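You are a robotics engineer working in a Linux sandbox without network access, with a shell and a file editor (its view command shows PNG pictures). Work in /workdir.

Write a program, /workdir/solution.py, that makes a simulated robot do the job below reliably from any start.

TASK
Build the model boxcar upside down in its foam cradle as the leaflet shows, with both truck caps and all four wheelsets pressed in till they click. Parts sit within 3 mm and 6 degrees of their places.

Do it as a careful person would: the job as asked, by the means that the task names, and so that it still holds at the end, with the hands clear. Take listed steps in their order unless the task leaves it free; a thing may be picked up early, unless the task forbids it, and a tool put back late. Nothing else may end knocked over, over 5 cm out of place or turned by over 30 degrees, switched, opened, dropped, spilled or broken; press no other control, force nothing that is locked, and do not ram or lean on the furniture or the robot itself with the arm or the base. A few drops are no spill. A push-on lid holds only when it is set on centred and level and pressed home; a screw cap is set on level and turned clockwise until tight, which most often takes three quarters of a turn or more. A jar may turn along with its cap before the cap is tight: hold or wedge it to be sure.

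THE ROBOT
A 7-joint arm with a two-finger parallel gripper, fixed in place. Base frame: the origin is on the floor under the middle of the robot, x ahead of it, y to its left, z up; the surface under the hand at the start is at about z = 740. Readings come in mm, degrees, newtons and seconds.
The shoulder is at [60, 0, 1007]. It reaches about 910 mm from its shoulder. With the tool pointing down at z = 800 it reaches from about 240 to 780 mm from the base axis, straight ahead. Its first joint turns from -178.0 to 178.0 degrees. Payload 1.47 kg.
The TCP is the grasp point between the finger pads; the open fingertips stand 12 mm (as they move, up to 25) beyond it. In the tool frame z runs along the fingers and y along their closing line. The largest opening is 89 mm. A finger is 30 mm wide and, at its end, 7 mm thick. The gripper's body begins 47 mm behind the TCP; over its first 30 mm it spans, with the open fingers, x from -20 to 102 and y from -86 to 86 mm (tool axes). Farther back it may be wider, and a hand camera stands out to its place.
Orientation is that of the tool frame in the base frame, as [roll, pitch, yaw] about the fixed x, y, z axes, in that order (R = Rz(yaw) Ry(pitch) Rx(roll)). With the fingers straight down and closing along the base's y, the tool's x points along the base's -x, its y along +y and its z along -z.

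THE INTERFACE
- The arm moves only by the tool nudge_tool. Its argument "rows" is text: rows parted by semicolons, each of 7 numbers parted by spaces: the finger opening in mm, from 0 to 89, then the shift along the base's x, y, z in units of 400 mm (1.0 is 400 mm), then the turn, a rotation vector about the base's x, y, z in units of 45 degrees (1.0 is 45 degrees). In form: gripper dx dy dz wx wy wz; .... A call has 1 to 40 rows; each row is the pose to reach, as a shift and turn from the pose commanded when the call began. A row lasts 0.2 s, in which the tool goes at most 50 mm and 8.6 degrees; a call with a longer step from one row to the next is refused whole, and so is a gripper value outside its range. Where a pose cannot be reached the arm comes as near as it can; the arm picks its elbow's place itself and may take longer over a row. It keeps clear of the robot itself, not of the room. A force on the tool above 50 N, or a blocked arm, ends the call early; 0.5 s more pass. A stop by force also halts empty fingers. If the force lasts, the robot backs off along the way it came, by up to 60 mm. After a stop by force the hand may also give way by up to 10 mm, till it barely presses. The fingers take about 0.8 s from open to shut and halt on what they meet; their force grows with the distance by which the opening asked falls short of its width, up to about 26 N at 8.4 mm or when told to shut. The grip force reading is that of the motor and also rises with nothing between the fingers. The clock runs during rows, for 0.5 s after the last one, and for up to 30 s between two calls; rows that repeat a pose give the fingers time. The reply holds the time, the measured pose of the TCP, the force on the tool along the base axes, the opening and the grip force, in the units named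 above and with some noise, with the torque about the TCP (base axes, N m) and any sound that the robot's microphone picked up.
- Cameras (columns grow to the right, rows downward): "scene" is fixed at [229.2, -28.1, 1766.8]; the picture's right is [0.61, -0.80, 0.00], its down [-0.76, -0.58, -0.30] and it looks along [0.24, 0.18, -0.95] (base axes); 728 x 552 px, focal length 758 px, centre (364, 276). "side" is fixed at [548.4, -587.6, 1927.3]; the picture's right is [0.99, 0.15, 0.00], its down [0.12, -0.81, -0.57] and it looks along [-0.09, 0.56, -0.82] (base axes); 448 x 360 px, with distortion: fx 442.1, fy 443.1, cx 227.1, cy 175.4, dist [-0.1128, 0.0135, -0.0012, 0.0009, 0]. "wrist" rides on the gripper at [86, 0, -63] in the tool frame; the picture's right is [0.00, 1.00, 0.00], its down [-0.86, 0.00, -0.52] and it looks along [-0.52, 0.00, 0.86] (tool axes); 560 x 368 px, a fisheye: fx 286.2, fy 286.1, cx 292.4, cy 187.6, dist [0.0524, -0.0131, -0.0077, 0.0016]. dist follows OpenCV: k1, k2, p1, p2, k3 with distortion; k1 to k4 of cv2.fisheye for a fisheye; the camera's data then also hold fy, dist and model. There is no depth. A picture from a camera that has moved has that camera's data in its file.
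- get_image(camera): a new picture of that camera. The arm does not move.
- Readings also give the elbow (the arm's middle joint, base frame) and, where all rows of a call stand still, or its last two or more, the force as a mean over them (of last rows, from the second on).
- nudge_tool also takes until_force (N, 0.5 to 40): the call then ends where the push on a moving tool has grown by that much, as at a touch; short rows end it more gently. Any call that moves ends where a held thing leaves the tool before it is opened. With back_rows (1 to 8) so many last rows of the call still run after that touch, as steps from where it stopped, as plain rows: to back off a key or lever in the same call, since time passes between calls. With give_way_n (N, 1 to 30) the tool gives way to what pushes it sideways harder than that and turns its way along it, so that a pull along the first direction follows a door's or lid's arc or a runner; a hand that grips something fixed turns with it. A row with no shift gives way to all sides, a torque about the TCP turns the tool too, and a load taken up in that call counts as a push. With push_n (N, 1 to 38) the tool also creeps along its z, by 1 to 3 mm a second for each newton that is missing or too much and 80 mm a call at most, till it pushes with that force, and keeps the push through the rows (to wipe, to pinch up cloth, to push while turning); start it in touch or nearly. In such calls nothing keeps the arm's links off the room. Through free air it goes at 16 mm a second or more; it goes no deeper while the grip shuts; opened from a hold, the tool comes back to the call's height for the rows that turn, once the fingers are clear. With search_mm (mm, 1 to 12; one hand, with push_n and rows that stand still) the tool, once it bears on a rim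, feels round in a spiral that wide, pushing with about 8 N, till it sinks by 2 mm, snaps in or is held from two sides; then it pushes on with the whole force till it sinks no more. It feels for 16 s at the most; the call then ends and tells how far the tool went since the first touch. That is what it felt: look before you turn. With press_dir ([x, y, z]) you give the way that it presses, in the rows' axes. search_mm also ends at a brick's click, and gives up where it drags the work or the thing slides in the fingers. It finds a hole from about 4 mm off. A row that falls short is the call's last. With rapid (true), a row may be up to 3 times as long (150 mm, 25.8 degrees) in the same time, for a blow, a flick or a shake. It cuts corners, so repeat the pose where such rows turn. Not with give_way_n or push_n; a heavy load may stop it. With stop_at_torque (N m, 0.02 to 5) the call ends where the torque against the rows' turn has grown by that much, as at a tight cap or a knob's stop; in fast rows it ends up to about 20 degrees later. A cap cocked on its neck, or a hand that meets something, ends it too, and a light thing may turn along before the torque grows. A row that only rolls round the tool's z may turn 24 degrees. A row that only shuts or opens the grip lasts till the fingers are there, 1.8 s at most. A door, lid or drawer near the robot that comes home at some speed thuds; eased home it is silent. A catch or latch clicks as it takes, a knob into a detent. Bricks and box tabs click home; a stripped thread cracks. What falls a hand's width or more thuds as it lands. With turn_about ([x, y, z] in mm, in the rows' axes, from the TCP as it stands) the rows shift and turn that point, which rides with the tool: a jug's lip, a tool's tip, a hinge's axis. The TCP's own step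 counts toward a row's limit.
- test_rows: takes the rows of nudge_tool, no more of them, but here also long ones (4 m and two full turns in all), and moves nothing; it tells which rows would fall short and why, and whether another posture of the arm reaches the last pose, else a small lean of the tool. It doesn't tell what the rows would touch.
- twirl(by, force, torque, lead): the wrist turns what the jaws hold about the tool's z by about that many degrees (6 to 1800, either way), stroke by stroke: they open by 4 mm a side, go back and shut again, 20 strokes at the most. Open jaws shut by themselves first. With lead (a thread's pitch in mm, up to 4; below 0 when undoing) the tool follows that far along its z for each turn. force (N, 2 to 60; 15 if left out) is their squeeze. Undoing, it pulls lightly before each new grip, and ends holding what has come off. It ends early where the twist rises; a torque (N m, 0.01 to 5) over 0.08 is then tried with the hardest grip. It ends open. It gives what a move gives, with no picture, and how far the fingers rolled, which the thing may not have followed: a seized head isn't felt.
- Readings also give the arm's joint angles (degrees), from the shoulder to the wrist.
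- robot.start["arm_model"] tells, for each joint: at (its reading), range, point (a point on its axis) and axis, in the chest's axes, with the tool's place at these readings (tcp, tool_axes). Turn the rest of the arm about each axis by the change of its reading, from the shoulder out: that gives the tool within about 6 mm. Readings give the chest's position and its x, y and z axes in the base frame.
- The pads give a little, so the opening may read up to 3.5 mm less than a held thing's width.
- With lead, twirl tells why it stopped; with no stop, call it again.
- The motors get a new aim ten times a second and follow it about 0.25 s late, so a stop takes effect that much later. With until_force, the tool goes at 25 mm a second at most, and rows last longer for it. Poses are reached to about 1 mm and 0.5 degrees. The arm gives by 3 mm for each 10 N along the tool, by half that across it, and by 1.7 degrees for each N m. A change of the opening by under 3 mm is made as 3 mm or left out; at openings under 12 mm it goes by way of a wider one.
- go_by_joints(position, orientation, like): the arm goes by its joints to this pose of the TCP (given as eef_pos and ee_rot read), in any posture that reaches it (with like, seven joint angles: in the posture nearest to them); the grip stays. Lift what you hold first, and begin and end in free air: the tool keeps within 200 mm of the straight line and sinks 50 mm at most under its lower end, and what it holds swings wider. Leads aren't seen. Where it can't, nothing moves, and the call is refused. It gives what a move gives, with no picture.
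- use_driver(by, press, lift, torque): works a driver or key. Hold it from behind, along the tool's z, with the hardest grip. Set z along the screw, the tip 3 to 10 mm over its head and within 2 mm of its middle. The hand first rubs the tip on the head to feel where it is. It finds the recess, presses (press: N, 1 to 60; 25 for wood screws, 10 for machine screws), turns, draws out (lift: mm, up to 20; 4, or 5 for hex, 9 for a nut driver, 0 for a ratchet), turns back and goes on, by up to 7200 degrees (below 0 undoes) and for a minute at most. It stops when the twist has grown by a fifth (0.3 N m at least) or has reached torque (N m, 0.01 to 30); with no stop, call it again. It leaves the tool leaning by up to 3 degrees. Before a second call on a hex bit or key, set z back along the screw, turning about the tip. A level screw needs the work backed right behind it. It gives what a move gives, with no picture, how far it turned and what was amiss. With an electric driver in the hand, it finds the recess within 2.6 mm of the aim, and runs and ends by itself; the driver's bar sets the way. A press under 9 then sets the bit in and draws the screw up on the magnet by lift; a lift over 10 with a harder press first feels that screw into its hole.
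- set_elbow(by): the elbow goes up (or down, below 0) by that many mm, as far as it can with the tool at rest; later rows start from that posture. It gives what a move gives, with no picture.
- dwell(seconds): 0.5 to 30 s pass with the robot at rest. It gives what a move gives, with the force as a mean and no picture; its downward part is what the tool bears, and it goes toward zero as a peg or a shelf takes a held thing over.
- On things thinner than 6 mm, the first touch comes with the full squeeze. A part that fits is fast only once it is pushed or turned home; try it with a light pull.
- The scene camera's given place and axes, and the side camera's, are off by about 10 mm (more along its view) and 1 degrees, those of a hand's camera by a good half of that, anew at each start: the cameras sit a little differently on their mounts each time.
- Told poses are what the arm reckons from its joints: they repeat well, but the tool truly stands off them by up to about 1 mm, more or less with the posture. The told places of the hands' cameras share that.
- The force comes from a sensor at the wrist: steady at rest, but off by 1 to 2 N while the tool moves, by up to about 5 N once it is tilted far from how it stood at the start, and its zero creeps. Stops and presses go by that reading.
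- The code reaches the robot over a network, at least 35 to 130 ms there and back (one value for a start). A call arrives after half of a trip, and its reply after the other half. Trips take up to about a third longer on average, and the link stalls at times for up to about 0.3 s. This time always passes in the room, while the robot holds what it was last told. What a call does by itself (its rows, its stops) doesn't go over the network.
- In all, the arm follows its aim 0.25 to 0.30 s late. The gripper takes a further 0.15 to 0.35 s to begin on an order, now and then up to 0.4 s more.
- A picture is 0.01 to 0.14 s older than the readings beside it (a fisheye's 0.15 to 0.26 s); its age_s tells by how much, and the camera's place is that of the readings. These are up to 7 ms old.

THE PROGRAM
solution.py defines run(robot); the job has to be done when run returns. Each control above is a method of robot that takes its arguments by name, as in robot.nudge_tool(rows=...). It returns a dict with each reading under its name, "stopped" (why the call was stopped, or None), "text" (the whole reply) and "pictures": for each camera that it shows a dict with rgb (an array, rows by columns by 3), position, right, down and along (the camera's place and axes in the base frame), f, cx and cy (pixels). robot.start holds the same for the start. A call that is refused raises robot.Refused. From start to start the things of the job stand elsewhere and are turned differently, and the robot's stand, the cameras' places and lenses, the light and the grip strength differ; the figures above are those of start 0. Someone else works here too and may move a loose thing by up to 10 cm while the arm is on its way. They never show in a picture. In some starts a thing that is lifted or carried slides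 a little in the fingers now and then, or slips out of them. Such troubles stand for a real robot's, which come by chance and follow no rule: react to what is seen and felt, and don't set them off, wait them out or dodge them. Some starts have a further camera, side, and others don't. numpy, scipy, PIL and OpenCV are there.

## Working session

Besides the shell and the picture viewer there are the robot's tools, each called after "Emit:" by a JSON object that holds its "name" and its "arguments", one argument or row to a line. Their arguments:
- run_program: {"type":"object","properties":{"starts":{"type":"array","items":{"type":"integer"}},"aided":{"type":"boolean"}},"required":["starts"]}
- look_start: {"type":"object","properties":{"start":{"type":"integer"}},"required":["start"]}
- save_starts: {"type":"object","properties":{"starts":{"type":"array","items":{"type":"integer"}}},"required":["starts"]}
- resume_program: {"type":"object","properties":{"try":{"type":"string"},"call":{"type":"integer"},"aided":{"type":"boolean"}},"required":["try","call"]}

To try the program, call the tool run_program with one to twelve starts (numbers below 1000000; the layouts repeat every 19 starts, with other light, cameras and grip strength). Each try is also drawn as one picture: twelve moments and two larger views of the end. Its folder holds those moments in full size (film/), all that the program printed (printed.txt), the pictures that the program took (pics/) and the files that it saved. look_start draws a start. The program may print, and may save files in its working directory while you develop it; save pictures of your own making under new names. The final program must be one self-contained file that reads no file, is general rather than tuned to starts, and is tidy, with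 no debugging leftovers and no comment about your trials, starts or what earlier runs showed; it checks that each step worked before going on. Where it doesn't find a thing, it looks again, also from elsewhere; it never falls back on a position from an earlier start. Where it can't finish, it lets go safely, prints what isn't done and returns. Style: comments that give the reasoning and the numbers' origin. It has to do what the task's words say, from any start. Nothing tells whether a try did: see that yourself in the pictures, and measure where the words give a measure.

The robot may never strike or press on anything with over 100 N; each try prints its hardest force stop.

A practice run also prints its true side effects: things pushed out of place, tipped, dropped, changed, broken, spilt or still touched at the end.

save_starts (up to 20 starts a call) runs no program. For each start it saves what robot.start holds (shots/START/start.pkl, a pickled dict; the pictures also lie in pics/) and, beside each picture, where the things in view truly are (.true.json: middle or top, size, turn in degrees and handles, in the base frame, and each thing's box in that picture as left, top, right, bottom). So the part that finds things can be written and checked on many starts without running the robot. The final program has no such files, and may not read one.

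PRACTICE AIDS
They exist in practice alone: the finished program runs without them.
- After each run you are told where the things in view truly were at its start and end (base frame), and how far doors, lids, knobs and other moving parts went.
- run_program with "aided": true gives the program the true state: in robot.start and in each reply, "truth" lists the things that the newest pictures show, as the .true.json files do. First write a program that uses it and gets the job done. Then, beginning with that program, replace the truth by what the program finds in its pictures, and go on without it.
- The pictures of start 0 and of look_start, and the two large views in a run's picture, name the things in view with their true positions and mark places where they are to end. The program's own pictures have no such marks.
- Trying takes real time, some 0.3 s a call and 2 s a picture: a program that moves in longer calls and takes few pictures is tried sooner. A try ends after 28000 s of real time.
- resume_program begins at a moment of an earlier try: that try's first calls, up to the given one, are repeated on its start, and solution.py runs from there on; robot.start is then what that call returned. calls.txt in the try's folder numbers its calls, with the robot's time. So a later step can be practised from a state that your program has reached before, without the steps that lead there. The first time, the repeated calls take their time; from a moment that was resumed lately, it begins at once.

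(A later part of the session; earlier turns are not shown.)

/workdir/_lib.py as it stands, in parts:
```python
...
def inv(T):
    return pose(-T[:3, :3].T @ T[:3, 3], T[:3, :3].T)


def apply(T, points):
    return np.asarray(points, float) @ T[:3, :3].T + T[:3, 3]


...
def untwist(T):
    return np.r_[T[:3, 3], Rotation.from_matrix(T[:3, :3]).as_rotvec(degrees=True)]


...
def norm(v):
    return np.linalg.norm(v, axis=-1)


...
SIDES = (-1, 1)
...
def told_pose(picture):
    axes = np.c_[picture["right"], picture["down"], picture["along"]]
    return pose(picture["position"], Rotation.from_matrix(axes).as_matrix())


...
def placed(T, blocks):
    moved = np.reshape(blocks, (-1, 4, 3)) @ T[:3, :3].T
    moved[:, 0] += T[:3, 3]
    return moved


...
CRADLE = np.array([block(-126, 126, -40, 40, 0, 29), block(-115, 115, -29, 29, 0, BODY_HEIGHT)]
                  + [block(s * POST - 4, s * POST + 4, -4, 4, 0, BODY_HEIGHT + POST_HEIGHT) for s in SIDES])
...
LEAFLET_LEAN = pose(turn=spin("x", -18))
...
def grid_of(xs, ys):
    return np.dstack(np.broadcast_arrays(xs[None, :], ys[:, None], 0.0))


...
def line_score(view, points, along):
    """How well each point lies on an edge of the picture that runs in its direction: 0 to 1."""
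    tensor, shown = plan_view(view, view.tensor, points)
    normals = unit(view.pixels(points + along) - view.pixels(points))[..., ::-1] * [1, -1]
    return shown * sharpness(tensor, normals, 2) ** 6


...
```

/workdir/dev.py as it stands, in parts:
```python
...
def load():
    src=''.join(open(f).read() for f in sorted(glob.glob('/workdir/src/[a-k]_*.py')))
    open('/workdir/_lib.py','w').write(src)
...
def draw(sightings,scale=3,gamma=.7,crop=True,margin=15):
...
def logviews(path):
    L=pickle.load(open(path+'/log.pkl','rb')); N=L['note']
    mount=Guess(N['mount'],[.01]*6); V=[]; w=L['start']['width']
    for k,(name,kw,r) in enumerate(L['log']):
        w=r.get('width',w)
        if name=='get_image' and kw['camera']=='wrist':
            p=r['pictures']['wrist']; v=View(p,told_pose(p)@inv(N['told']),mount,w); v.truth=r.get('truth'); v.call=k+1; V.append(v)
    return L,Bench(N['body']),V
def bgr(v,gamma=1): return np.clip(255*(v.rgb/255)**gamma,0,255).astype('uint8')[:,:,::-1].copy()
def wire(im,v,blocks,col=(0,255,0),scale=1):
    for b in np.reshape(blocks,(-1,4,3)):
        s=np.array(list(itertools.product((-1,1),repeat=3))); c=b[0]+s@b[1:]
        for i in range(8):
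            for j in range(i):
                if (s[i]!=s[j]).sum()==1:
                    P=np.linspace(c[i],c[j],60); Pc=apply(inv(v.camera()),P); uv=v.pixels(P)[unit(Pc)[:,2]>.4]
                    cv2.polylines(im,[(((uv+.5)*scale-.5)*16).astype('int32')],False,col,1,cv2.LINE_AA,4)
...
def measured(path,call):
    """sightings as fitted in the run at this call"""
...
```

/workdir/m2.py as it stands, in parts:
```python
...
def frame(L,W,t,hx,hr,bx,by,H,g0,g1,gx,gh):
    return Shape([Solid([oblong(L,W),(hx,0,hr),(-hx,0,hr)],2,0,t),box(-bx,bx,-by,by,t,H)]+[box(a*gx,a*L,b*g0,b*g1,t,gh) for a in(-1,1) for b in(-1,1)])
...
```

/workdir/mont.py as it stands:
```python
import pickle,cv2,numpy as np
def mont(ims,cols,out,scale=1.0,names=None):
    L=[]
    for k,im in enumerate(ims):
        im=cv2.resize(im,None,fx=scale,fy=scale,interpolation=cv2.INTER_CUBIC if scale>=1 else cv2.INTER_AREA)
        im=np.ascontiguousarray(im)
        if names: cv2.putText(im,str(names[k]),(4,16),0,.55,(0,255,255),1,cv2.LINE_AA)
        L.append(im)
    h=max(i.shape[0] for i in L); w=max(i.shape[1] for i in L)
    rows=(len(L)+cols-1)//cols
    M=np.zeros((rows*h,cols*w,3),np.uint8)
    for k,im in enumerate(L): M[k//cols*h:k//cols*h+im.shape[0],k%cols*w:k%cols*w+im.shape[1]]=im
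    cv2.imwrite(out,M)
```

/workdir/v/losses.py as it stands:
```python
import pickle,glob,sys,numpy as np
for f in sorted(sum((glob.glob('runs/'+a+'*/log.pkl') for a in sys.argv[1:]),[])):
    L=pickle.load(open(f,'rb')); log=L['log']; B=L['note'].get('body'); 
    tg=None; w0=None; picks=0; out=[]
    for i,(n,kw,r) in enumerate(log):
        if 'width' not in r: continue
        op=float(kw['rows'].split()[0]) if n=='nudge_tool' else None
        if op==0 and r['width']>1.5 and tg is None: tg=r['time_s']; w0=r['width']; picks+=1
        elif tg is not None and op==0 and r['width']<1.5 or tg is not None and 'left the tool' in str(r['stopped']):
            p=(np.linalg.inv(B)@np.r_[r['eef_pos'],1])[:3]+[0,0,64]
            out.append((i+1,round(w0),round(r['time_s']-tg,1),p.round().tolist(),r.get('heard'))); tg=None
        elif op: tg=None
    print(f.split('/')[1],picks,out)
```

Emit:
{"name": "run_program", "arguments": {
  "starts": [72,73,74,75,76,77,78,79],
  "aided": true
}}

```text
start 72: the program ran to its end; ended at 547 s after 320 calls; force stops 0; side effects: none; picture: runs/021_start72/film.png
truly, at the start (base frame, mm): steel weight middle [570.0, 407.0, 744.0], turned 17.0 degrees; underframe middle [425.0, 79.0, 746.0], turned -77.0 degrees; knuckle coupler middle [378.0, 410.0, 745.0], turned -1.0 degrees; truck frame middle [651.0, -243.0, 748.0], turned -1.0 degrees; knuckle coupler middle [385.0, 333.0, 745.0], turned 139.0 degrees; truck frame middle [601.0, -155.0, 748.0], turned 155.0 degrees; truck cap middle [459.0, 444.0, 745.0], turned 33.0 degrees; wheelset middle [506.0, -227.0, 750.0], turned 88.0 degrees; wheelset middle [378.0, -111.0, 750.0], turned -163.0 degrees; truck cap middle [401.0, 267.0, 745.0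], turned 133.0 degrees; wheelset middle [512.0, -137.0, 750.0], turned 66.0 degrees; wheelset middle [392.0, -241.0, 750.0], turned -147.0 degrees; boxcar body middle [540.0, 90.0, 785.0], turned -90.0 degrees; boxcar leaflet middle [668.0, 120.0, 885.0], turned -90.0 degrees
truly, at the end (base frame, mm): steel weight middle [540.0, 91.0, 808.0], turned 90.0 degrees; underframe middle [540.0, 91.0, 810.0], turned 90.0 degrees; knuckle coupler middle [540.0, -8.0, 813.0], turned -90.0 degrees; truck frame middle [540.0, 170.0, 819.0], turned -90.0 degrees; knuckle coupler middle [540.0, 189.0, 813.0], turned 89.0 degrees; truck frame middle [451.0, 9.0, 748.0], turned 93.0 degrees; truck cap middle [455.0, 10.0, 750.0], turned 42.0 degrees; wheelset middle [506.0, -227.0, 750.0], turned 88.0 degrees; wheelset middle [534.0, -57.0, 750.0], turned 33.0 degrees; truck cap middle [422.0, 229.0, 745.0], turned 148.0 degrees; wheelset middle [512.0, -137.0, 750.0], turned 66.0 degrees; wheelset middle [392.0, -241.0, 750.0], turned -147.0 degrees; boxcar body middle [540.0, 90.0, 785.0], turned -90.0 degrees; wheelset holder middle [430.0, -159.0, 743.0], turned -90.0 degrees; boxcar leaflet middle [668.0, 120.0, 885.0], turned -90.0 degrees; medium stone pier middle [520.0, -355.0, 782.0], turned -90.0 degrees
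cpu 89 calls 320 pics 70

start 73: the program crashed; ended at 651 s after 407 calls; force stops 0; side effects: none; picture: runs/021_start73/film.png
truly, at the start (base frame, mm): steel weight middle [388.0, 266.0, 744.0], turned -167.0 degrees; underframe middle [480.0, 103.0, 746.0], turned -39.0 degrees; knuckle coupler middle [323.0, 402.0, 745.0], turned 80.0 degrees; truck frame middle [728.0, 29.0, 748.0], turned -66.0 degrees; knuckle coupler middle [358.0, 520.0, 745.0], turned 86.0 degrees; truck frame middle [860.0, 71.0, 748.0], turned -90.0 degrees; truck cap middle [217.0, 336.0, 745.0], turned 172.0 degrees; wheelset middle [619.0, -77.0, 750.0], turned -135.0 degrees; wheelset middle [717.0, -200.0, 750.0], turned -20.0 degrees; truck cap middle [449.0, 220.0, 745.0], turned 151.0 degrees; wheelset middle [790.0, -90.0, 750.0], turned 139.0 degrees; wheelset middle [764.0, -156.0, 750.0], turned -97.0 degrees; boxcar body middle [566.0, 198.0, 785.0], turned -45.0 degrees; wheelset holder middle [665.0, -56.0, 743.0], turned -45.0 degrees; boxcar leaflet middle [670.0, 277.0, 885.0], turned -46.0 degrees
truly, at the end (base frame, mm): steel weight middle [565.0, 197.0, 808.0], turned -45.0 degrees; underframe middle [565.0, 197.0, 810.0], turned 135.0 degrees; knuckle coupler middle [490.0, 256.0, 814.0], turned 80.0 degrees; truck frame middle [728.0, 29.0, 748.0], turned -66.0 degrees; knuckle coupler middle [440.0, 325.0, 745.0], turned -166.0 degrees; truck frame middle [860.0, 71.0, 748.0], turned -90.0 degrees; truck cap middle [217.0, 336.0, 745.0], turned 172.0 degrees; wheelset middle [619.0, -77.0, 750.0], turned -135.0 degrees; wheelset middle [717.0, -200.0, 750.0], turned -20.0 degrees; truck cap middle [449.0, 220.0, 745.0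], turned 151.0 degrees; wheelset middle [790.0, -90.0, 750.0], turned 139.0 degrees; wheelset middle [764.0, -156.0, 750.0], turned -97.0 degrees; boxcar body middle [565.0, 197.0, 785.0], turned -45.0 degrees; boxcar leaflet middle [670.0, 277.0, 885.0], turned -46.0 degrees; masking tape middle [173.0, 588.0, 611.0], turned -24.0 degrees
cpu 108 calls 407 pics 91
Traceback (most recent call last):
  File "solution.py", line 1937, in run
    _run(r)
    ~~~~^^^
  File "solution.py", line 1874, in run
    b.build(); b.seats = seats
    ~~~~~~~^^
  File "solution.py", line 1668, in build
    raise Trouble(f"the {seat} would not go home")
<run_path>.Trouble: the coupler at the left end would not go home

start 74: the program ran to its end; ended at 509 s after 291 calls; force stops 0; side effects: none; picture: runs/021_start74/film.png
truly, at the start (base frame, mm): steel weight middle [311.0, 474.0, 744.0], turned 59.0 degrees; underframe middle [379.0, 181.0, 746.0], turned 133.0 degrees; knuckle coupler middle [266.0, 293.0, 745.0], turned 86.0 degrees; truck frame middle [739.0, 95.0, 748.0], turned -27.0 degrees; knuckle coupler middle [416.0, 39.0, 745.0], turned 143.0 degrees; truck frame middle [657.0, 39.0, 748.0], turned -43.0 degrees; truck cap middle [179.0, 300.0, 745.0], turned -83.0 degrees; wheelset middle [686.0, -160.0, 750.0], turned -2.0 degrees; wheelset middle [603.0, -148.0, 750.0], turned -87.0 degrees; truck cap middle [331.0, 138.0, 745.0], turned 15.0 degrees; wheelset middle [831.0, 43.0, 750.0], turned -100.0 degrees; wheelset middle [799.0, -42.0, 750.0], turned -165.0 degrees; hinge middle [183.0, 658.0, 1101.0], turned -37.0 degrees; boxcar leaflet middle [578.0, 306.0, 885.0], turned -45.0 degrees; boxcar body middle [495.0, 198.0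, 785.0], turned -45.0 degrees
truly, at the end (base frame, mm): steel weight middle [495.0, 198.0, 808.0], turned 135.0 degrees; underframe middle [495.0, 198.0, 810.0], turned -45.0 degrees; knuckle coupler middle [447.0, 138.0, 745.0], turned -51.0 degrees; truck frame middle [497.0, 77.0, 748.0], turned -45.0 degrees; knuckle coupler middle [350.0, 355.0, 745.0], turned -82.0 degrees; truck frame middle [415.0, 146.0, 750.0], turned 116.0 degrees; truck cap middle [323.0, 224.0, 745.0], turned -16.0 degrees; wheelset middle [686.0, -160.0, 750.0], turned -2.0 degrees; wheelset middle [604.0, -148.0, 751.0], turned -85.0 degrees; truck cap middle [492.0, 82.0, 750.0], turned -56.0 degrees; wheelset middle [831.0, 43.0, 750.0], turned -100.0 degrees; wheelset middle [799.0, -42.0, 750.0], turned -165.0 degrees; wheelset holder middle [594.0, -56.0, 743.0], turned -45.0 degrees; stone abutment middle [753.0, -187.0, 770.0], turned -45.0 degrees; track signal middle [732.0, -258.0, 781.0], turned -135.0 degrees; medium stone pier middle [796.0, -131.0, 782.0], turned -45.0 degrees
cpu 84 calls 291 pics 67

start 75: the program ran to its end; ended at 581 s after 321 calls; force stops 0; side effects: none; picture: runs/021_start75/film.png
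truly, at the start (base frame, mm): steel weight middle [271.0, 543.0, 744.0], turned 51.0 degrees; underframe middle [353.0, 301.0, 746.0], turned 129.0 degrees; knuckle coupler middle [346.0, 461.0, 745.0], turned -19.0 degrees; truck frame middle [652.0, 144.0, 748.0], turned 113.0 degrees; knuckle coupler middle [330.0, 412.0, 745.0], turned -51.0 degrees; truck frame middle [806.0, 112.0, 748.0], turned 177.0 degrees; truck cap middle [269.0, 421.0, 745.0], turned 79.0 degrees; wheelset middle [719.0, 188.0, 750.0], turned -8.0 degrees; wheelset middle [540.0, 181.0, 751.0], turned 103.0 degrees; truck cap middle [395.0, 499.0, 745.0], turned 63.0 degrees; wheelset middle [596.0, 217.0, 750.0], turned 176.0 degrees; wheelset middle [473.0, 169.0, 750.0], turned -151.0 degrees; boxcar body middle [495.0, 340.0, 785.0], turned -45.0 degrees; hinge middle [183.0, 799.0, 1101.0], turned -37.0 degrees; boxcar leaflet middle [589.0, 438.0, 885.0], turned -45.0 degrees
truly, at the end (base frame, mm): steel weight middle [495.0, 340.0, 808.0], turned 135.0 degrees; underframe middle [495.0, 340.0, 810.0], turned 135.0 degrees; knuckle coupler middle [426.0, 409.0, 813.0], turned 135.0 degrees; truck frame middle [439.0, 396.0, 819.0], turned -44.0 degrees; knuckle coupler middle [565.0, 270.0, 813.0], turned -45.0 degrees; truck frame middle [552.0, 284.0, 819.0], turned 135.0 degrees; truck cap middle [439.0, 396.0, 822.0], turned 158.0 degrees; wheelset middle [719.0, 188.0, 750.0], turned -8.0 degrees; wheelset middle [540.0, 181.0, 751.0], turned 103.0 degrees; truck cap middle [552.0, 283.0, 822.0], turned 171.0 degrees; wheelset middle [596.0, 217.0, 750.0], turned 176.0 degrees; wheelset middle [452.0, 383.0, 822.0], turned -44.0 degrees; boxcar body middle [495.0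, 340.0, 785.0], turned -45.0 degrees; boxcar leaflet middle [589.0, 438.0, 885.0], turned -45.0 degrees; wheelset holder middle [594.0, 85.0, 743.0], turned -45.0 degrees
cpu 104 calls 321 pics 58

start 76: the program ran to its end; ended at 796 s after 436 calls; force stops 0; side effects: none; picture: runs/021_start76/film.png
truly, at the start (base frame, mm): steel weight middle [290.0, 265.0, 744.0], turned 55.0 degrees; underframe middle [389.0, 155.0, 746.0], turned -44.0 degrees; knuckle coupler middle [296.0, 353.0, 745.0], turned 63.0 degrees; truck frame middle [711.0, 74.0, 748.0], turned -12.0 degrees; knuckle coupler middle [243.0, 385.0, 745.0], turned 44.0 degrees; truck frame middle [472.0, -42.0, 748.0], turned -61.0 degrees; truck cap middle [416.0, 206.0, 745.0], turned 50.0 degrees; wheelset middle [803.0, 37.0, 750.0], turned 28.0 degrees; wheelset middle [610.0, 55.0, 750.0], turned -15.0 degrees; truck cap middle [347.0, 441.0, 745.0], turned -160.0 degrees; wheelset middle [677.0, -58.0, 750.0], turned 41.0 degrees; wheelset middle [566.0, -132.0, 750.0], turned -158.0 degrees; boxcar body middle [495.0, 198.0, 785.0], turned -45.0 degrees; boxcar leaflet middle [569.0, 304.0, 885.0], turned -44.0 degrees; wheelset holder middle [594.0, -56.0, 743.0], turned -45.0 degrees
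truly, at the end (base frame, mm): steel weight middle [495.0, 199.0, 808.0], turned 135.0 degrees; underframe middle [495.0, 198.0, 810.0], turned 135.0 degrees; knuckle coupler middle [283.0, 370.0, 745.0], turned 93.0 degrees; truck frame middle [496.0, 71.0, 748.0], turned -21.0 degrees; knuckle coupler middle [536.0, 69.0, 743.0], turned -96.0 degrees; truck frame middle [413.0, 112.0, 748.0], turned 61.0 degrees; truck cap middle [390.0, 178.0, 745.0], turned -25.0 degrees; wheelset middle [803.0, 37.0, 750.0], turned 28.0 degrees; wheelset middle [568.0, 126.0, 818.0], turned -45.0 degrees; truck cap middle [422.0, 151.0, 745.0], turned 127.0 degrees; wheelset middle [677.0, -58.0, 750.0], turned 41.0 degrees; wheelset middle [566.0, -132.0, 750.0], turned -158.0 degrees; boxcar body middle [495.0, 198.0, 785.0], turned -45.0 degrees; boxcar leaflet middle [573.0, 305.0, 885.0], turned -44.0 degrees; wheelset holder middle [594.0, -56.0, 743.0], turned -45.0 degrees; medium stone pier middle [796.0, -131.0, 782.0], turned -45.0 degrees
cpu 161 calls 436 pics 85

start 77: the program crashed; ended at 243 s after 101 calls; force stops 0; side effects: none; picture: runs/021_start77/film.png
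truly, at the start (base frame, mm): steel weight middle [318.0, 576.0, 744.0], turned -127.0 degrees; underframe middle [291.0, 287.0, 746.0], turned 162.0 degrees; knuckle coupler middle [69.0, 479.0, 745.0], turned 9.0 degrees; truck frame middle [567.0, 172.0, 748.0], turned 101.0 degrees; knuckle coupler middle [193.0, 568.0, 745.0], turned 155.0 degrees; truck frame middle [431.0, 74.0, 748.0], turned 124.0 degrees; truck cap middle [84.0, 424.0, 745.0], turned -176.0 degrees; wheelset middle [380.0, 136.0, 750.0], turned 16.0 degrees; wheelset middle [543.0, -9.0, 750.0], turned 58.0 degrees; truck cap middle [116.0, 626.0, 745.0], turned -66.0 degrees; wheelset middle [620.0, 54.0, 750.0], turned -150.0 degrees; wheelset middle [517.0, 222.0, 750.0], turned 131.0 degrees
truly, at the end (base frame, mm): steel weight middle [318.0, 576.0, 744.0], turned -127.0 degrees; underframe middle [291.0, 287.0, 746.0], turned 162.0 degrees; knuckle coupler middle [69.0, 479.0, 745.0], turned 9.0 degrees; truck frame middle [567.0, 172.0, 748.0], turned 101.0 degrees; knuckle coupler middle [193.0, 568.0, 745.0], turned 155.0 degrees; truck frame middle [431.0, 74.0, 748.0], turned 124.0 degrees; truck cap middle [84.0, 424.0, 745.0], turned -176.0 degrees; wheelset middle [380.0, 136.0, 750.0], turned 16.0 degrees; wheelset middle [543.0, -9.0, 750.0], turned 58.0 degrees; truck cap middle [116.0, 626.0, 745.0], turned -66.0 degrees; wheelset middle [620.0, 54.0, 750.0], turned -150.0 degrees; wheelset middle [517.0, 222.0, 750.0], turned 131.0 degrees; boxcar body middle [389.0, 375.0, 785.0], turned -45.0 degrees
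cpu 136 calls 101 pics 28
Traceback (most recent call last):
  File "solution.py", line 1937, in run
    _run(r)
    ~~~~^^^
  File "solution.py", line 1874, in run
    b.build(); b.seats = seats
    ~~~~~~~^^
  File "solution.py", line 1662, in build
    self.picker.pick(seat.kind)
    ~~~~~~~~~~~~~~~~^^^^^^^^^^^
  File "solution.py", line 1476, in pick
    thing, grasps = self.choose(kind)
                    ~~~~~~~~~~~^^^^^^
  File "solution.py", line 1489, in choose
    search(self.pilot, kind, self.last_seen)
    ~~~~~~^^^^^^^^^^^^^^^^^^^^^^^^^^^^^^^^^^
  File "solution.py", line 1461, in search
    raise Trouble(f"no loose {kind.name} was found")
<run_path>.Trouble: no loose steel weight was found

start 78: the program ran to its end; ended at 569 s after 325 calls; force stops 0; side effects: none; picture: runs/021_start78/film.png
truly, at the start (base frame, mm): steel weight middle [343.0, 503.0, 744.0], turned 165.0 degrees; underframe middle [276.0, 288.0, 746.0], turned -50.0 degrees; knuckle coupler middle [270.0, 466.0, 745.0], turned -154.0 degrees; truck frame middle [762.0, 106.0, 748.0], turned 103.0 degrees; knuckle coupler middle [171.0, 419.0, 745.0], turned -136.0 degrees; truck frame middle [748.0, -17.0, 748.0], turned 86.0 degrees; truck cap middle [183.0, 284.0, 745.0], turned 168.0 degrees; wheelset middle [508.0, 19.0, 752.0], turned 90.0 degrees; wheelset middle [454.0, 60.0, 750.0], turned -149.0 degrees; truck cap middle [128.0, 358.0, 745.0], turned -30.0 degrees; wheelset middle [514.0, -56.0, 752.0], turned -31.0 degrees; wheelset middle [601.0, 17.0, 750.0], turned -169.0 degrees; coach bolt middle [-41.0, 614.0, 1109.0], turned -18.0 degrees; boxcar body middle [460.0, 233.0, 785.0], turned -45.0 degrees
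truly, at the end (base frame, mm): steel weight middle [460.0, 234.0, 808.0], turned 135.0 degrees; underframe middle [460.0, 234.0, 810.0], turned -45.0 degrees; knuckle coupler middle [530.0, 164.0, 813.0], turned -45.0 degrees; truck frame middle [403.0, 290.0, 819.0], turned 133.0 degrees; knuckle coupler middle [390.0, 304.0, 813.0], turned 134.0 degrees; truck frame middle [516.0, 177.0, 819.0], turned -45.0 degrees; truck cap middle [404.0, 290.0, 823.0], turned -124.0 degrees; wheelset middle [508.0, 19.0, 752.0], turned 90.0 degrees; wheelset middle [454.0, 60.0, 750.0], turned -149.0 degrees; truck cap middle [516.0, 177.0, 822.0], turned -146.0 degrees; wheelset middle [514.0, -56.0, 752.0], turned -31.0 degrees; wheelset middle [414.0, 274.0, 826.0], turned -47.0 degrees; boxcar body middle [460.0, 234.0, 785.0], turned -45.0 degrees; boxcar leaflet middle [574.0, 306.0, 885.0], turned -47.0 degrees; wheelset holder middle [570.0, -52.0, 743.0], turned -47.0 degrees
cpu 97 calls 325 pics 60

start 79: the program ran to its end; ended at 677 s after 331 calls; force stops 0; side effects: none; picture: runs/021_start79/film.png
truly, at the start (base frame, mm): steel weight middle [416.0, 544.0, 744.0], turned -109.0 degrees; underframe middle [422.0, 193.0, 746.0], turned 138.0 degrees; knuckle coupler middle [317.0, 438.0, 745.0], turned 170.0 degrees; truck frame middle [557.0, 177.0, 748.0], turned 132.0 degrees; knuckle coupler middle [434.0, 295.0, 745.0], turned 97.0 degrees; truck frame middle [739.0, 75.0, 748.0], turned -105.0 degrees; truck cap middle [194.0, 471.0, 745.0], turned 114.0 degrees; wheelset middle [655.0, -80.0, 750.0], turned 140.0 degrees; wheelset middle [786.0, 197.0, 750.0], turned -39.0 degrees; truck cap middle [392.0, 455.0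, 745.0], turned -31.0 degrees; wheelset middle [745.0, -36.0, 750.0], turned 68.0 degrees; wheelset middle [880.0, 111.0, 750.0], turned 32.0 degrees; coach bolt middle [29.0, 685.0, 1109.0], turned -18.0 degrees; boxcar body middle [530.0, 304.0, 785.0], turned -45.0 degrees; boxcar leaflet middle [627.0, 396.0, 885.0], turned -45.0 degrees
truly, at the end (base frame, mm): steel weight middle [531.0, 315.0, 813.0], turned -45.0 degrees; underframe middle [438.0, 195.0, 758.0], turned -108.0 degrees; knuckle coupler middle [452.0, 269.0, 771.0], turned -126.0 degrees; truck frame middle [558.0, 177.0, 748.0], turned 132.0 degrees; knuckle coupler middle [434.0, 296.0, 745.0], turned 96.0 degrees; truck frame middle [564.0, 163.0, 759.0], turned -51.0 degrees; truck cap middle [194.0, 471.0, 745.0], turned 114.0 degrees; wheelset middle [655.0, -80.0, 750.0], turned 140.0 degrees; wheelset middle [786.0, 197.0, 750.0], turned -39.0 degrees; truck cap middle [420.0, 305.0, 747.0], turned -47.0 degrees; wheelset middle [745.0, -36.0, 750.0], turned 68.0 degrees; wheelset middle [880.0, 111.0, 750.0], turned 32.0 degrees; boxcar body middle [530.0, 304.0, 785.0], turned -45.0 degrees; boxcar leaflet middle [627.0, 396.0, 885.0], turned -45.0 degrees; wheelset holder middle [629.0, 50.0, 743.0], turned -45.0 degrees
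cpu 279 calls 331 pics 82
```

```bash
cd /workdir; head -c 5000 runs/021_start73/dev.txt | cut -c1-190 | sed -n 12,60p; echo; cut -c1-150 runs/021_start77/dev.txt | head -8; python v/losses.py 021_start73; cat > v/a.py <<'E'
import sys; sys.path.insert(0,'/workdir')
from dev import *
L,b,V=logviews('runs/021_start77'); N=L['note']; print(untwist(b.body), untwist(inv(N['told'])@N['mount']),N['leaflet'])
ims=[]
for v in V[:9]:
    im=bgr(v); wire(im,v,placed(b.frame,CRADLE[:2])); cv2.putText(im,str(v.call),(10,30),0,1,(0,0,255),2); ims.append(im)
cv2.imwrite('v/a.png',np.vstack([np.hstack(ims[k:k+3]) for k in (0,3,6)]))
E
python v/a.py
```

```text
67 shut 30.0 30
73 measure slack [ 0.19 -0.17 -0.02 -0.04] body 0.83 truck [] hand [ 0.44  0.21 -0.38 -0.14 -0.35  0.05] 0.8
73 off [ 0.09  0.47 26.97  0.03 -0.26  0.22]
76 measure slack [ 0.27 -0.14 -0.02 -0.14] body 0.75 truck [] hand [ 0.33  0.19 -0.3  -0.15 -0.4   0.03] 0.77
76 off [ 0.24  0.18 21.76  0.09 -0.29 -0.22]
79 measure slack [ 0.08 -0.11 -0.02 -0.15] body 0.72 truck [] hand [ 0.3   0.22 -0.3  -0.3  -0.41  0.  ] 0.78
79 off [ 0.53  0.2  21.46  0.24 -0.3  -0.23]
82 measure slack [-0.12 -0.34  0.02 -0.05] body 0.75 truck [] hand [ 0.52  0.1   0.14 -0.51 -0.6  -0.07] 0.78
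82 off [ 0.43  0.23 22.71  0.38  0.    0.1 ]
84 sunk underframe 0.82
90 check underframe slack [ 0.23 -0.3  -0.02 -0.07] body 0.96 truck [] [ 0.21  0.09 -0.51  0.53  0.17  0.13] 0.86
95 approach coupler w12 turn 180 tilt 0 slide 0 skew 0 moved [-0.15  0.52  0.03 -0.   -0.   -0.  ] agree 0.95 True
98 down False -0.27
99 shut 12.1 12
104 measure slack [ 0.34  0.05 -0.01 -0.05] body 0.19 truck [] hand [ 1.06  0.88 -8.26 -0.05 -2.64 -1.69] 0.81
104 off [-0.04 -1.77 15.93  0.35  2.67 -1.98]
107 measure slack [ 0.72  0.37  0.01 -0.17] body 0.20 truck [] hand [ 5.22  1.19 -4.45 -0.04 -0.18 -1.06] 0.43
107 off [ 5.53 -1.61 20.37 -0.02 -2.35  0.74]
110 measure slack [ 0.66  0.07 -0.06  0.06] body 0.18 truck [] hand [ 3.76  0.14 -5.3   0.05  1.47  0.47] 0.41
110 off [-3.56  0.47 17.18 -0.02 -1.82  1.4 ]
113 measure slack [ 0.76 -0.12 -0.02  0.01] body 0.17 truck [] hand [ 1.34 -0.44  0.16  0.02  0.28  1.95] 0.41
113 off [-3.84 -0.06 25.61 -0.54  0.81  1.52]
115 sunk coupler at the left end 11.53
118 measure slack [ 0.22 -0.23  0.04  0.  ] body 0.19 truck [] hand [-0.7  -0.81  0.19  0.05  0.41  2.62] 0.41
118 off [-1.41  0.94 21.07 -0.33  0.02  1.13]
121 measure slack [ 0.53  0.17  0.08 -0.03] body 0.22 truck [] hand [ 0.9  -0.73 -4.1   0.1  -0.02  2.01] 0.44
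121 off [ 1.15  0.35 14.5   0.16  0.5  -0.71]
124 measure slack [ 0.26  0.02  0.04 -0.08] body 0.20 truck [] hand [ 0.42 -0.66  0.06  0.05 -0.55  2.25] 0.38
124 off [-0.61 -0.1  23.49  0.14  0.51  0.09]
127 measure slack [ 0.23  0.53  0.02 -0.  ] body 0.19 truck [] hand [ 0.09 -0.93 -3.55  0.08 -0.42  2.37] 0.4
127 off [-0.1   0.16 14.47  0.15 -0.29  0.11]
128 sunk coupler at the left end 8.47
131 measure slack [ 0.48 -0.06  0.06 -0.02] body 0.20 truck [] hand [-3.   -0.29 -0.19  0.1  -0.79  1.55] 0.42
131 off [-3.59  0.55 24.48  0.2   0.05 -0.7 ]
134 measure slack [ 0.33  0.1  -0.02 -0.1 ] body 0.22 truck [] hand [-3.59 -0.24  0.38  0.14 -1.05  1.5 ] 0.42
134 off [-0.85  0.25 19.2  -0.18  0.3  -0.15]
137 measure slack [ 0.39 -0.14  0.03  0.02] body 0.22 truck [] hand [ 0.49 -0.89 -0.62  0.11  0.3   2.47] 0.38
137 off [ 3.92 -0.1  16.01 -0.15 -1.51  0.69]
140 measure slack [ 0.28  0.17  0.09 -0.02] body 0.18 truck [] hand [-3.02 -0.41 -0.14  0.13 -0.78  1.7 ] 0.41
140 off [-3.61  0.42 19.66 -0.21  1.05 -0.53]
142 sunk coupler at the left end 11.64
145 measure slack [ 0.21  1.5  -0.19 -0.04] body 0.66 truck [] hand [-3.88 -0.36  0.72  0.13 -1.04  1.8 ] 0.43
145 off [-1.4  -2.44 23.13 -0.05  0.35 -0.03]
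148 measure slack [0.36 0.08 0.04 0.01] body 0.24 truck [] hand [ 4.77  0.77 -3.74  0.01  0.43 -0.39] 0.4
148 off [ 9.86  2.03 13.11  0.17 -1.66 -2.19]
151 measure slack [ 0.34  0.08 -0.02  0.02] body 0.18 truck [] hand [ 2.55 -0.24 -0.69  0.03  0.35  1.72] 0.42
151 off [-2.3   0.21 21.62  0.08 -0.07  1.93]
154 measure slack [ 0.13  0.19 -0.01  0.  ] body 0.22 truck [] hand [-0.34 -0.13 -3.53  0.16 -1.25  1.03] 0.42
154 off [-3.33  1.   16.89  0.24  1.53 -0.5 ]

50 search steel weight [-390.  196.] 0
50 search steel weight [-390.  151.] 0
50 search steel weight [345. 196.] 0
50 search steel weight [-345.  196.] 0
50 search steel weight [-360.  106.] 0
50 search steel weight [-120.  196.] 0
50 search steel weight [105. 196.] 0
50 search steel weight [240. 196.] 0
021_start73 8 []
[387.89 374.28 803.94   0.     0.   -45.05] [-0.28  2.37 -6.91  0.35 -0.06 -0.35] None
```

View /workdir/v/a.png

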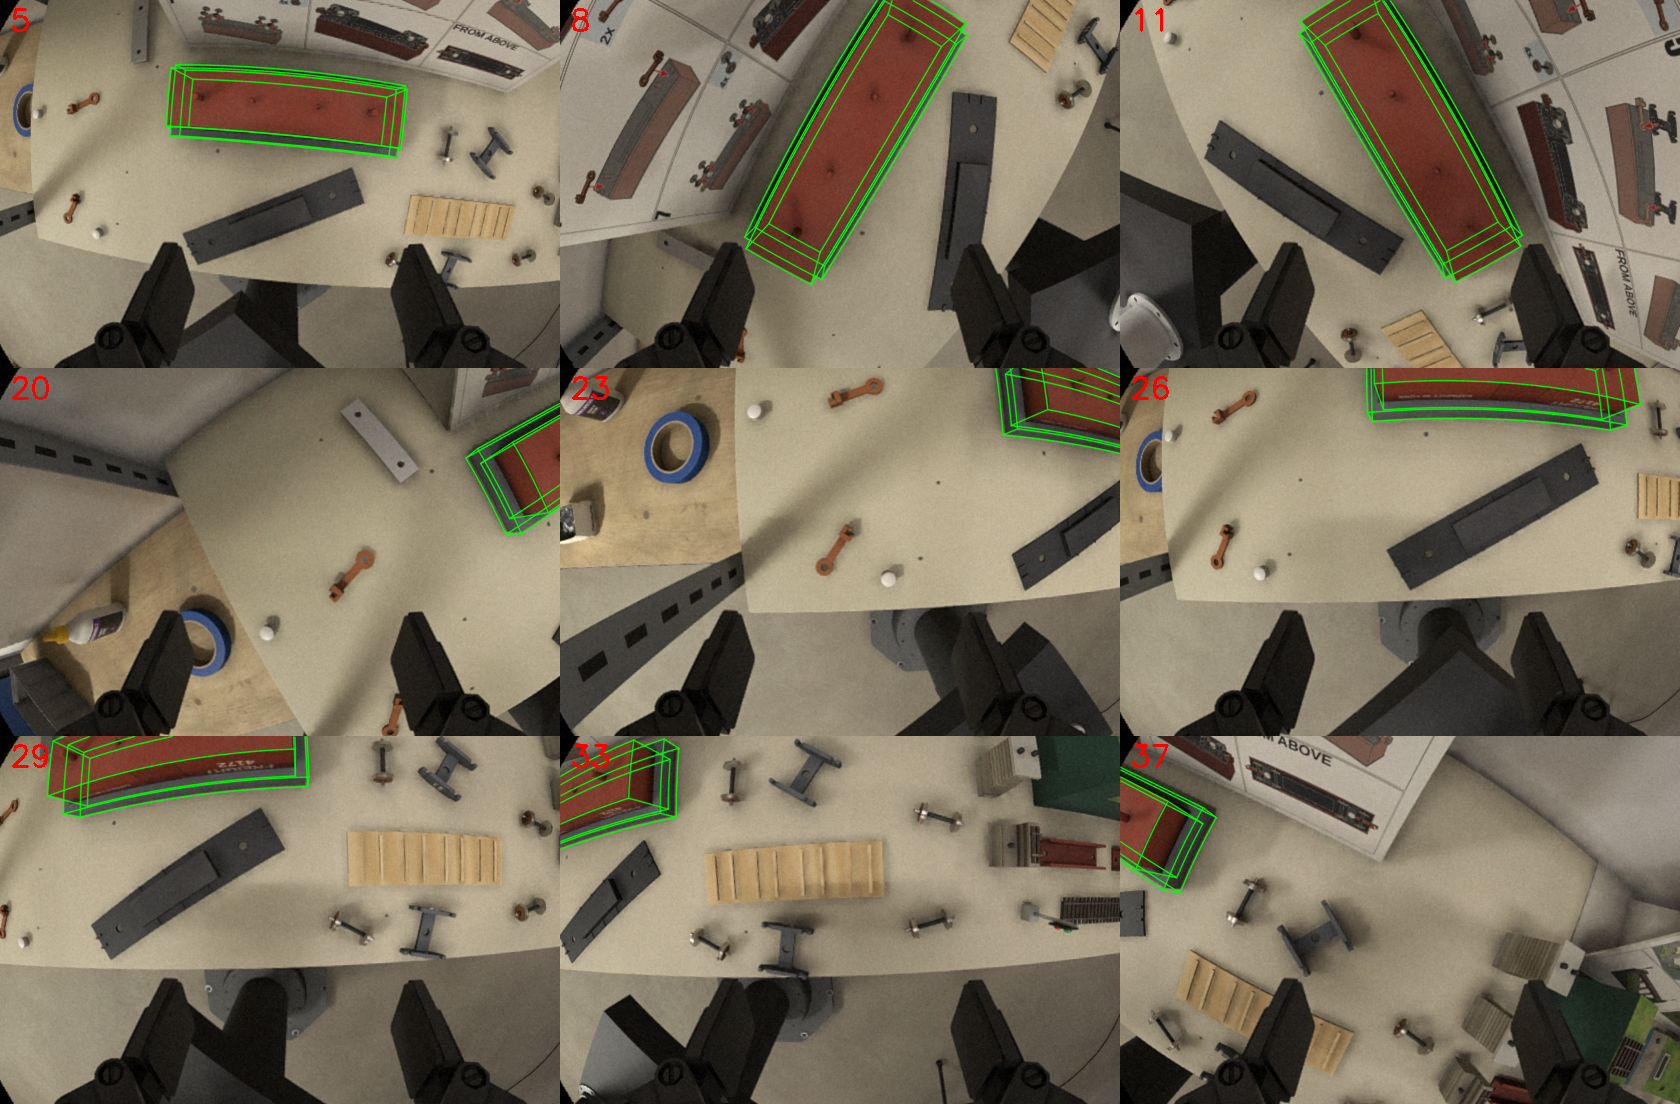

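```bash
cd /workdir && cat > v/a.py <<'E'
import sys; sys.path.insert(0,'/workdir')
from dev import *
L,b,V=logviews('runs/021_start77'); N=L['note']
ref=pickle.load(open('v/ref.pkl','rb')); print(ref[1][1] if ref[1][1] is None else untwist(inv(b.frame)@ref[1][1]))
print([v.call for v in V[:14]])
for views in (V[3:9],V[3:13],V[:13]):
  for side in SIDES:
    spots = grid_of(side * np.arange(60, 360, 2.0), np.arange(42, 130, 2.0)).reshape(-1, 3); scores=1; S=[]
    for way, length in (((-side, 0, 0), 70), ((0, 1, 0), 110), (LEAFLET_LEAN[:3, 2], 150)):
        points = apply(b.frame, spots[:, None] + np.outer(np.linspace(4, length, 16), way))
        S.append(sum(line_score(view, points, b.frame[:3, :3] @ way).mean(1) for view in views)); scores=scores*(.1+S[-1])
    for k in range(4):
        i=scores.argmax(); print(side,spots[i],scores[i].round(2),np.array(S)[:,i]); scores[norm(spots-spots[i])<15]=0
  print()
L=pickle.load(open('runs/021_start73/log.pkl','rb')); ims=[]
for c in (104,107,113,118):
    S=measured(L,c); ims.append(cv2.resize(draw(S[-1:],3,crop=False)[250:950,500:1250],None,fx=.65,fy=.65))
cv2.imwrite('v/a.png',np.hstack(ims))
E
python v/a.py
```

```text
[80.82 69.13  0.06 -0.   -0.    0.05]
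[5, 8, 11, 20, 23, 26, 29, 33, 37, 41, 44, 47, 50, 53]
-1 [-130.   46.    0.] 0.05 [0.63 0.42 0.04]
-1 [-128.   68.    0.] 0.04 [0.08 0.38 0.36]
-1 [-148.   46.    0.] 0.03 [0.5  0.02 0.34]
-1 [-198.   50.    0.] 0.02 [0.2  0.35 0.07]
1 [292.  88.   0.] 0.72 [0.64 0.95 0.82]
1 [292.  72.   0.] 0.69 [0.67 0.91 0.8 ]
1 [292. 110.   0.] 0.61 [0.61 0.95 0.71]
1 [278. 104.   0.] 0.2 [0.36 0.72 0.44]

-1 [-126.   72.    0.] 2.02 [0.71 1.17 1.86]
-1 [-130.   48.    0.] 1.7 [1.96 1.24 0.52]
-1 [-200.   50.    0.] 0.36 [0.62 0.93 0.39]
-1 [-110.   76.    0.] 0.24 [1.2  0.05 1.14]
1 [292.  70.   0.] 7.69 [2.69 1.1  2.21]
1 [292. 110.   0.] 2.86 [1.53 1.02 1.47]
1 [294.  88.   0.] 2.67 [1.76 1.03 1.18]
1 [280.  80.   0.] 0.9 [1.4  0.62 0.74]

-1 [-126.   74.    0.] 5.36 [1.98 1.2  1.89]
-1 [-130.   46.    0.] 3.43 [4.31 1.24 0.48]
-1 [-114.   46.    0.] 1.06 [5.05 0.18 0.64]
-1 [-112.   82.    0.] 0.79 [2.35 0.14 1.25]
1 [292.  70.   0.] 14.83 [4.38 1.1  2.66]
1 [292. 112.   0.] 6.07 [3.53 1.02 1.39]
1 [294.  88.   0.] 6.06 [3.67 1.04 1.31]
1 [280.  94.   0.] 1.36 [2.68 0.57 0.63]
```

View /workdir/v/a.png

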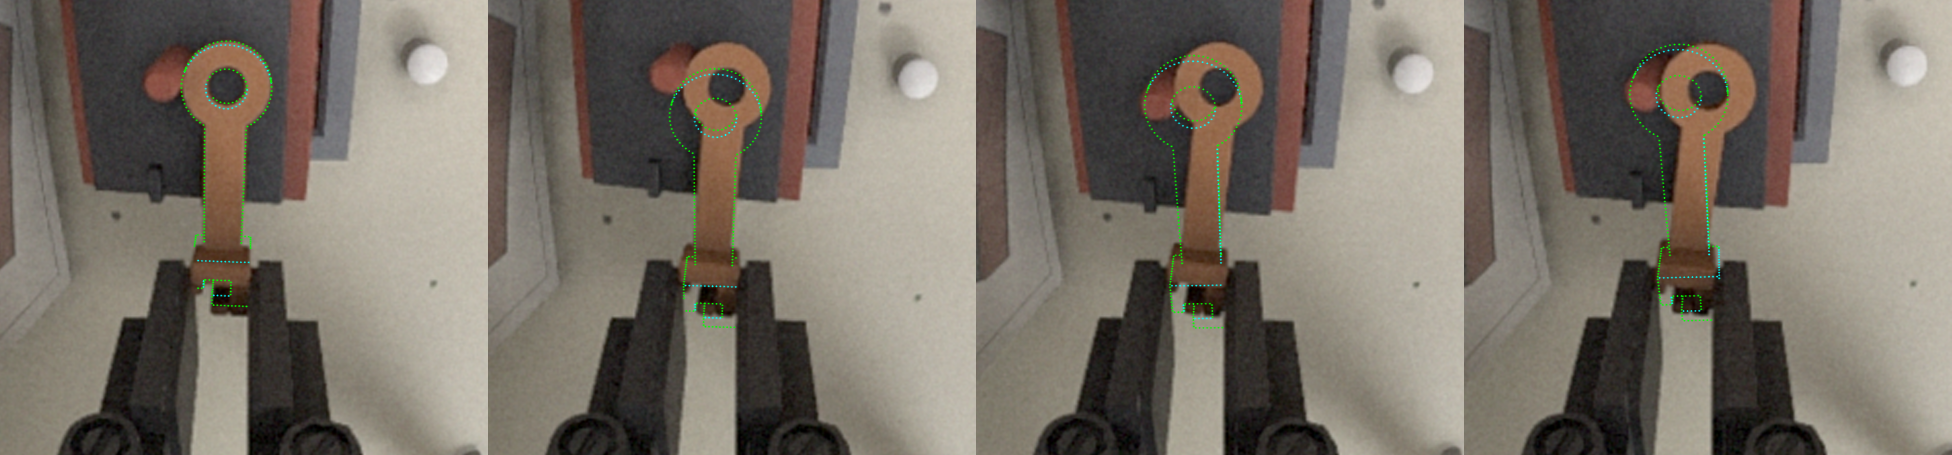

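```bash
cd /workdir && cat > v/a.py <<'E'
import sys; sys.path.insert(0,'/workdir')
from dev import *
L=pickle.load(open('runs/021_start73/log.pkl','rb')); ims=[]; N=L['note']
print(untwist(inv(N['told'])@N['mount']))
for c in (90,104,145):
    S=measured(L,c); ims.append(draw(S,2,crop=False)[:,200:950])
cv2.imwrite('v/a.png',np.hstack(ims))
for i in range(96,116):
    n,kw,r=L['log'][i]
    if 'width' in r: print(i+1,n,r['time_s'],apply(inv(N['body']),r['eef_pos']),r['ee_rot'],r['width'],r['contact_force'],r['stopped'],r['joint angles'], [k for k in r if 'lean' in k or 'touch' in k])
    elif n=='get_image': print(i+1, r['pictures']['wrist'].get('age_s'), apply(inv(N['body']),(told_pose(r['pictures']['wrist'])@inv(N['told']))[:3,3]))
E
python v/a.py
```

```text
[ 5.5   3.91 -3.68 -0.21 -0.08 -0.56]
97 nudge_tool 196.9 [-334.03   -2.24  -12.34] [-179.9, -0.2, -99.6] 24.2 [0.0, -0.2, -0.5] None [66.6, 22.6, -8.7, 119.1, 5.0, 38.8, 154.3] []
98 nudge_tool 201.2 [-333.53   -1.46  -38.24] [-179.9, -0.2, -99.6] 24.2 [0.1, 0.2, -0.1] None [66.2, 25.9, -8.1, 119.2, 5.9, 35.3, 153.7] []
99 nudge_tool 203.0 [-333.53   -1.46  -38.14] [-179.9, -0.2, -99.6] 12.1 [0.0, -0.1, 0.2] None [66.2, 25.9, -8.1, 119.2, 5.9, 35.3, 153.7] []
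100 nudge_tool 204.6 [-333.67   -1.46   -8.44] [-179.9, -0.1, -99.6] 12.1 [0.0, 0.0, -0.1] None [66.6, 22.1, -8.7, 119.0, 4.9, 39.3, 154.3] []
102 nudge_tool 210.3 [-131.51   -1.16   51.56] [179.6, 0.0, -45.3] 12.1 [-3.3, -1.3, 0.6] None [44.1, 14.9, -9.4, 117.8, 3.2, 47.9, 78.1] []
103 nudge_tool 211.4 [-131.51   -1.16   51.46] [179.6, 0.1, -45.3] 12.1 [-3.2, -1.0, 0.6] None [44.1, 14.9, -9.4, 117.8, 3.2, 47.9, 78.1] []
104 0.213 [-131.28   -2.17   51.49]
105 nudge_tool 213.2 [-132.43   -0.38   54.26] [180.0, -2.5, -43.3] 12.5 [-5.4, -1.5, 1.4] None [45.4, 14.3, -9.6, 118.5, -0.1, 47.0, 79.4] []
106 nudge_tool 214.2 [-132.36   -0.31   54.06] [180.0, -2.5, -43.3] 12.5 [-5.3, -1.7, 1.2] None [45.3, 14.3, -9.6, 118.4, -0.1, 47.0, 79.4] []
107 0.229 [-132.49   -1.06   54.01]
108 nudge_tool 216.2 [-123.59    1.81   53.36] [-179.9, -0.4, -44.0] 12.5 [-1.8, -3.8, 1.1] None [43.5, 15.2, -9.5, 117.2, 2.9, 47.6, 76.3] []
109 nudge_tool 217.2 [-123.66    1.74   53.16] [-179.9, -0.3, -44.0] 12.5 [-2.0, -3.3, 0.8] None [43.5, 15.2, -9.5, 117.3, 3.0, 47.6, 76.2] []
110 0.227 [-123.14    1.06   53.24]
111 nudge_tool 219.1 [-125.78    1.45   55.46] [-179.4, 1.1, -45.4] 12.5 [-0.8, -2.6, 0.6] None [42.9, 14.7, -9.3, 117.5, 4.8, 47.6, 76.2] []
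112 nudge_tool 220.1 [-125.85    1.38   55.26] [-179.4, 1.1, -45.4] 12.5 [-1.1, -2.4, 0.5] None [42.9, 14.8, -9.3, 117.5, 4.8, 47.6, 76.1] []
113 0.22 [-125.45    0.77   55.23]
114 nudge_tool 221.9 [-129.32    2.16   49.16] [179.9, 0.0, -46.8] 12.5 [-2.6, -3.1, 1.6] None [44.0, 15.6, -9.5, 117.4, 3.4, 47.3, 79.4] []
115 nudge_tool 224.5 [-130.17    2.73   41.26] [180.0, 0.0, -46.8] 12.9 [-1.0, -0.4, 0.2] stopped in row 10: the force on the tool changed by as much as was asked; the commanded pose now lies on the row's line, as far along as the tool got [44.0, 16.4, -9.3, 117.8, 3.6, 46.1, 79.3] []
116 nudge_tool 226.1 [-130.03    2.87   51.46] [-179.6, 0.5, -46.4] 12.5 [0.1, 0.0, -0.6] None [43.6, 15.2, -9.2, 117.6, 4.0, 47.1, 78.4] []
```

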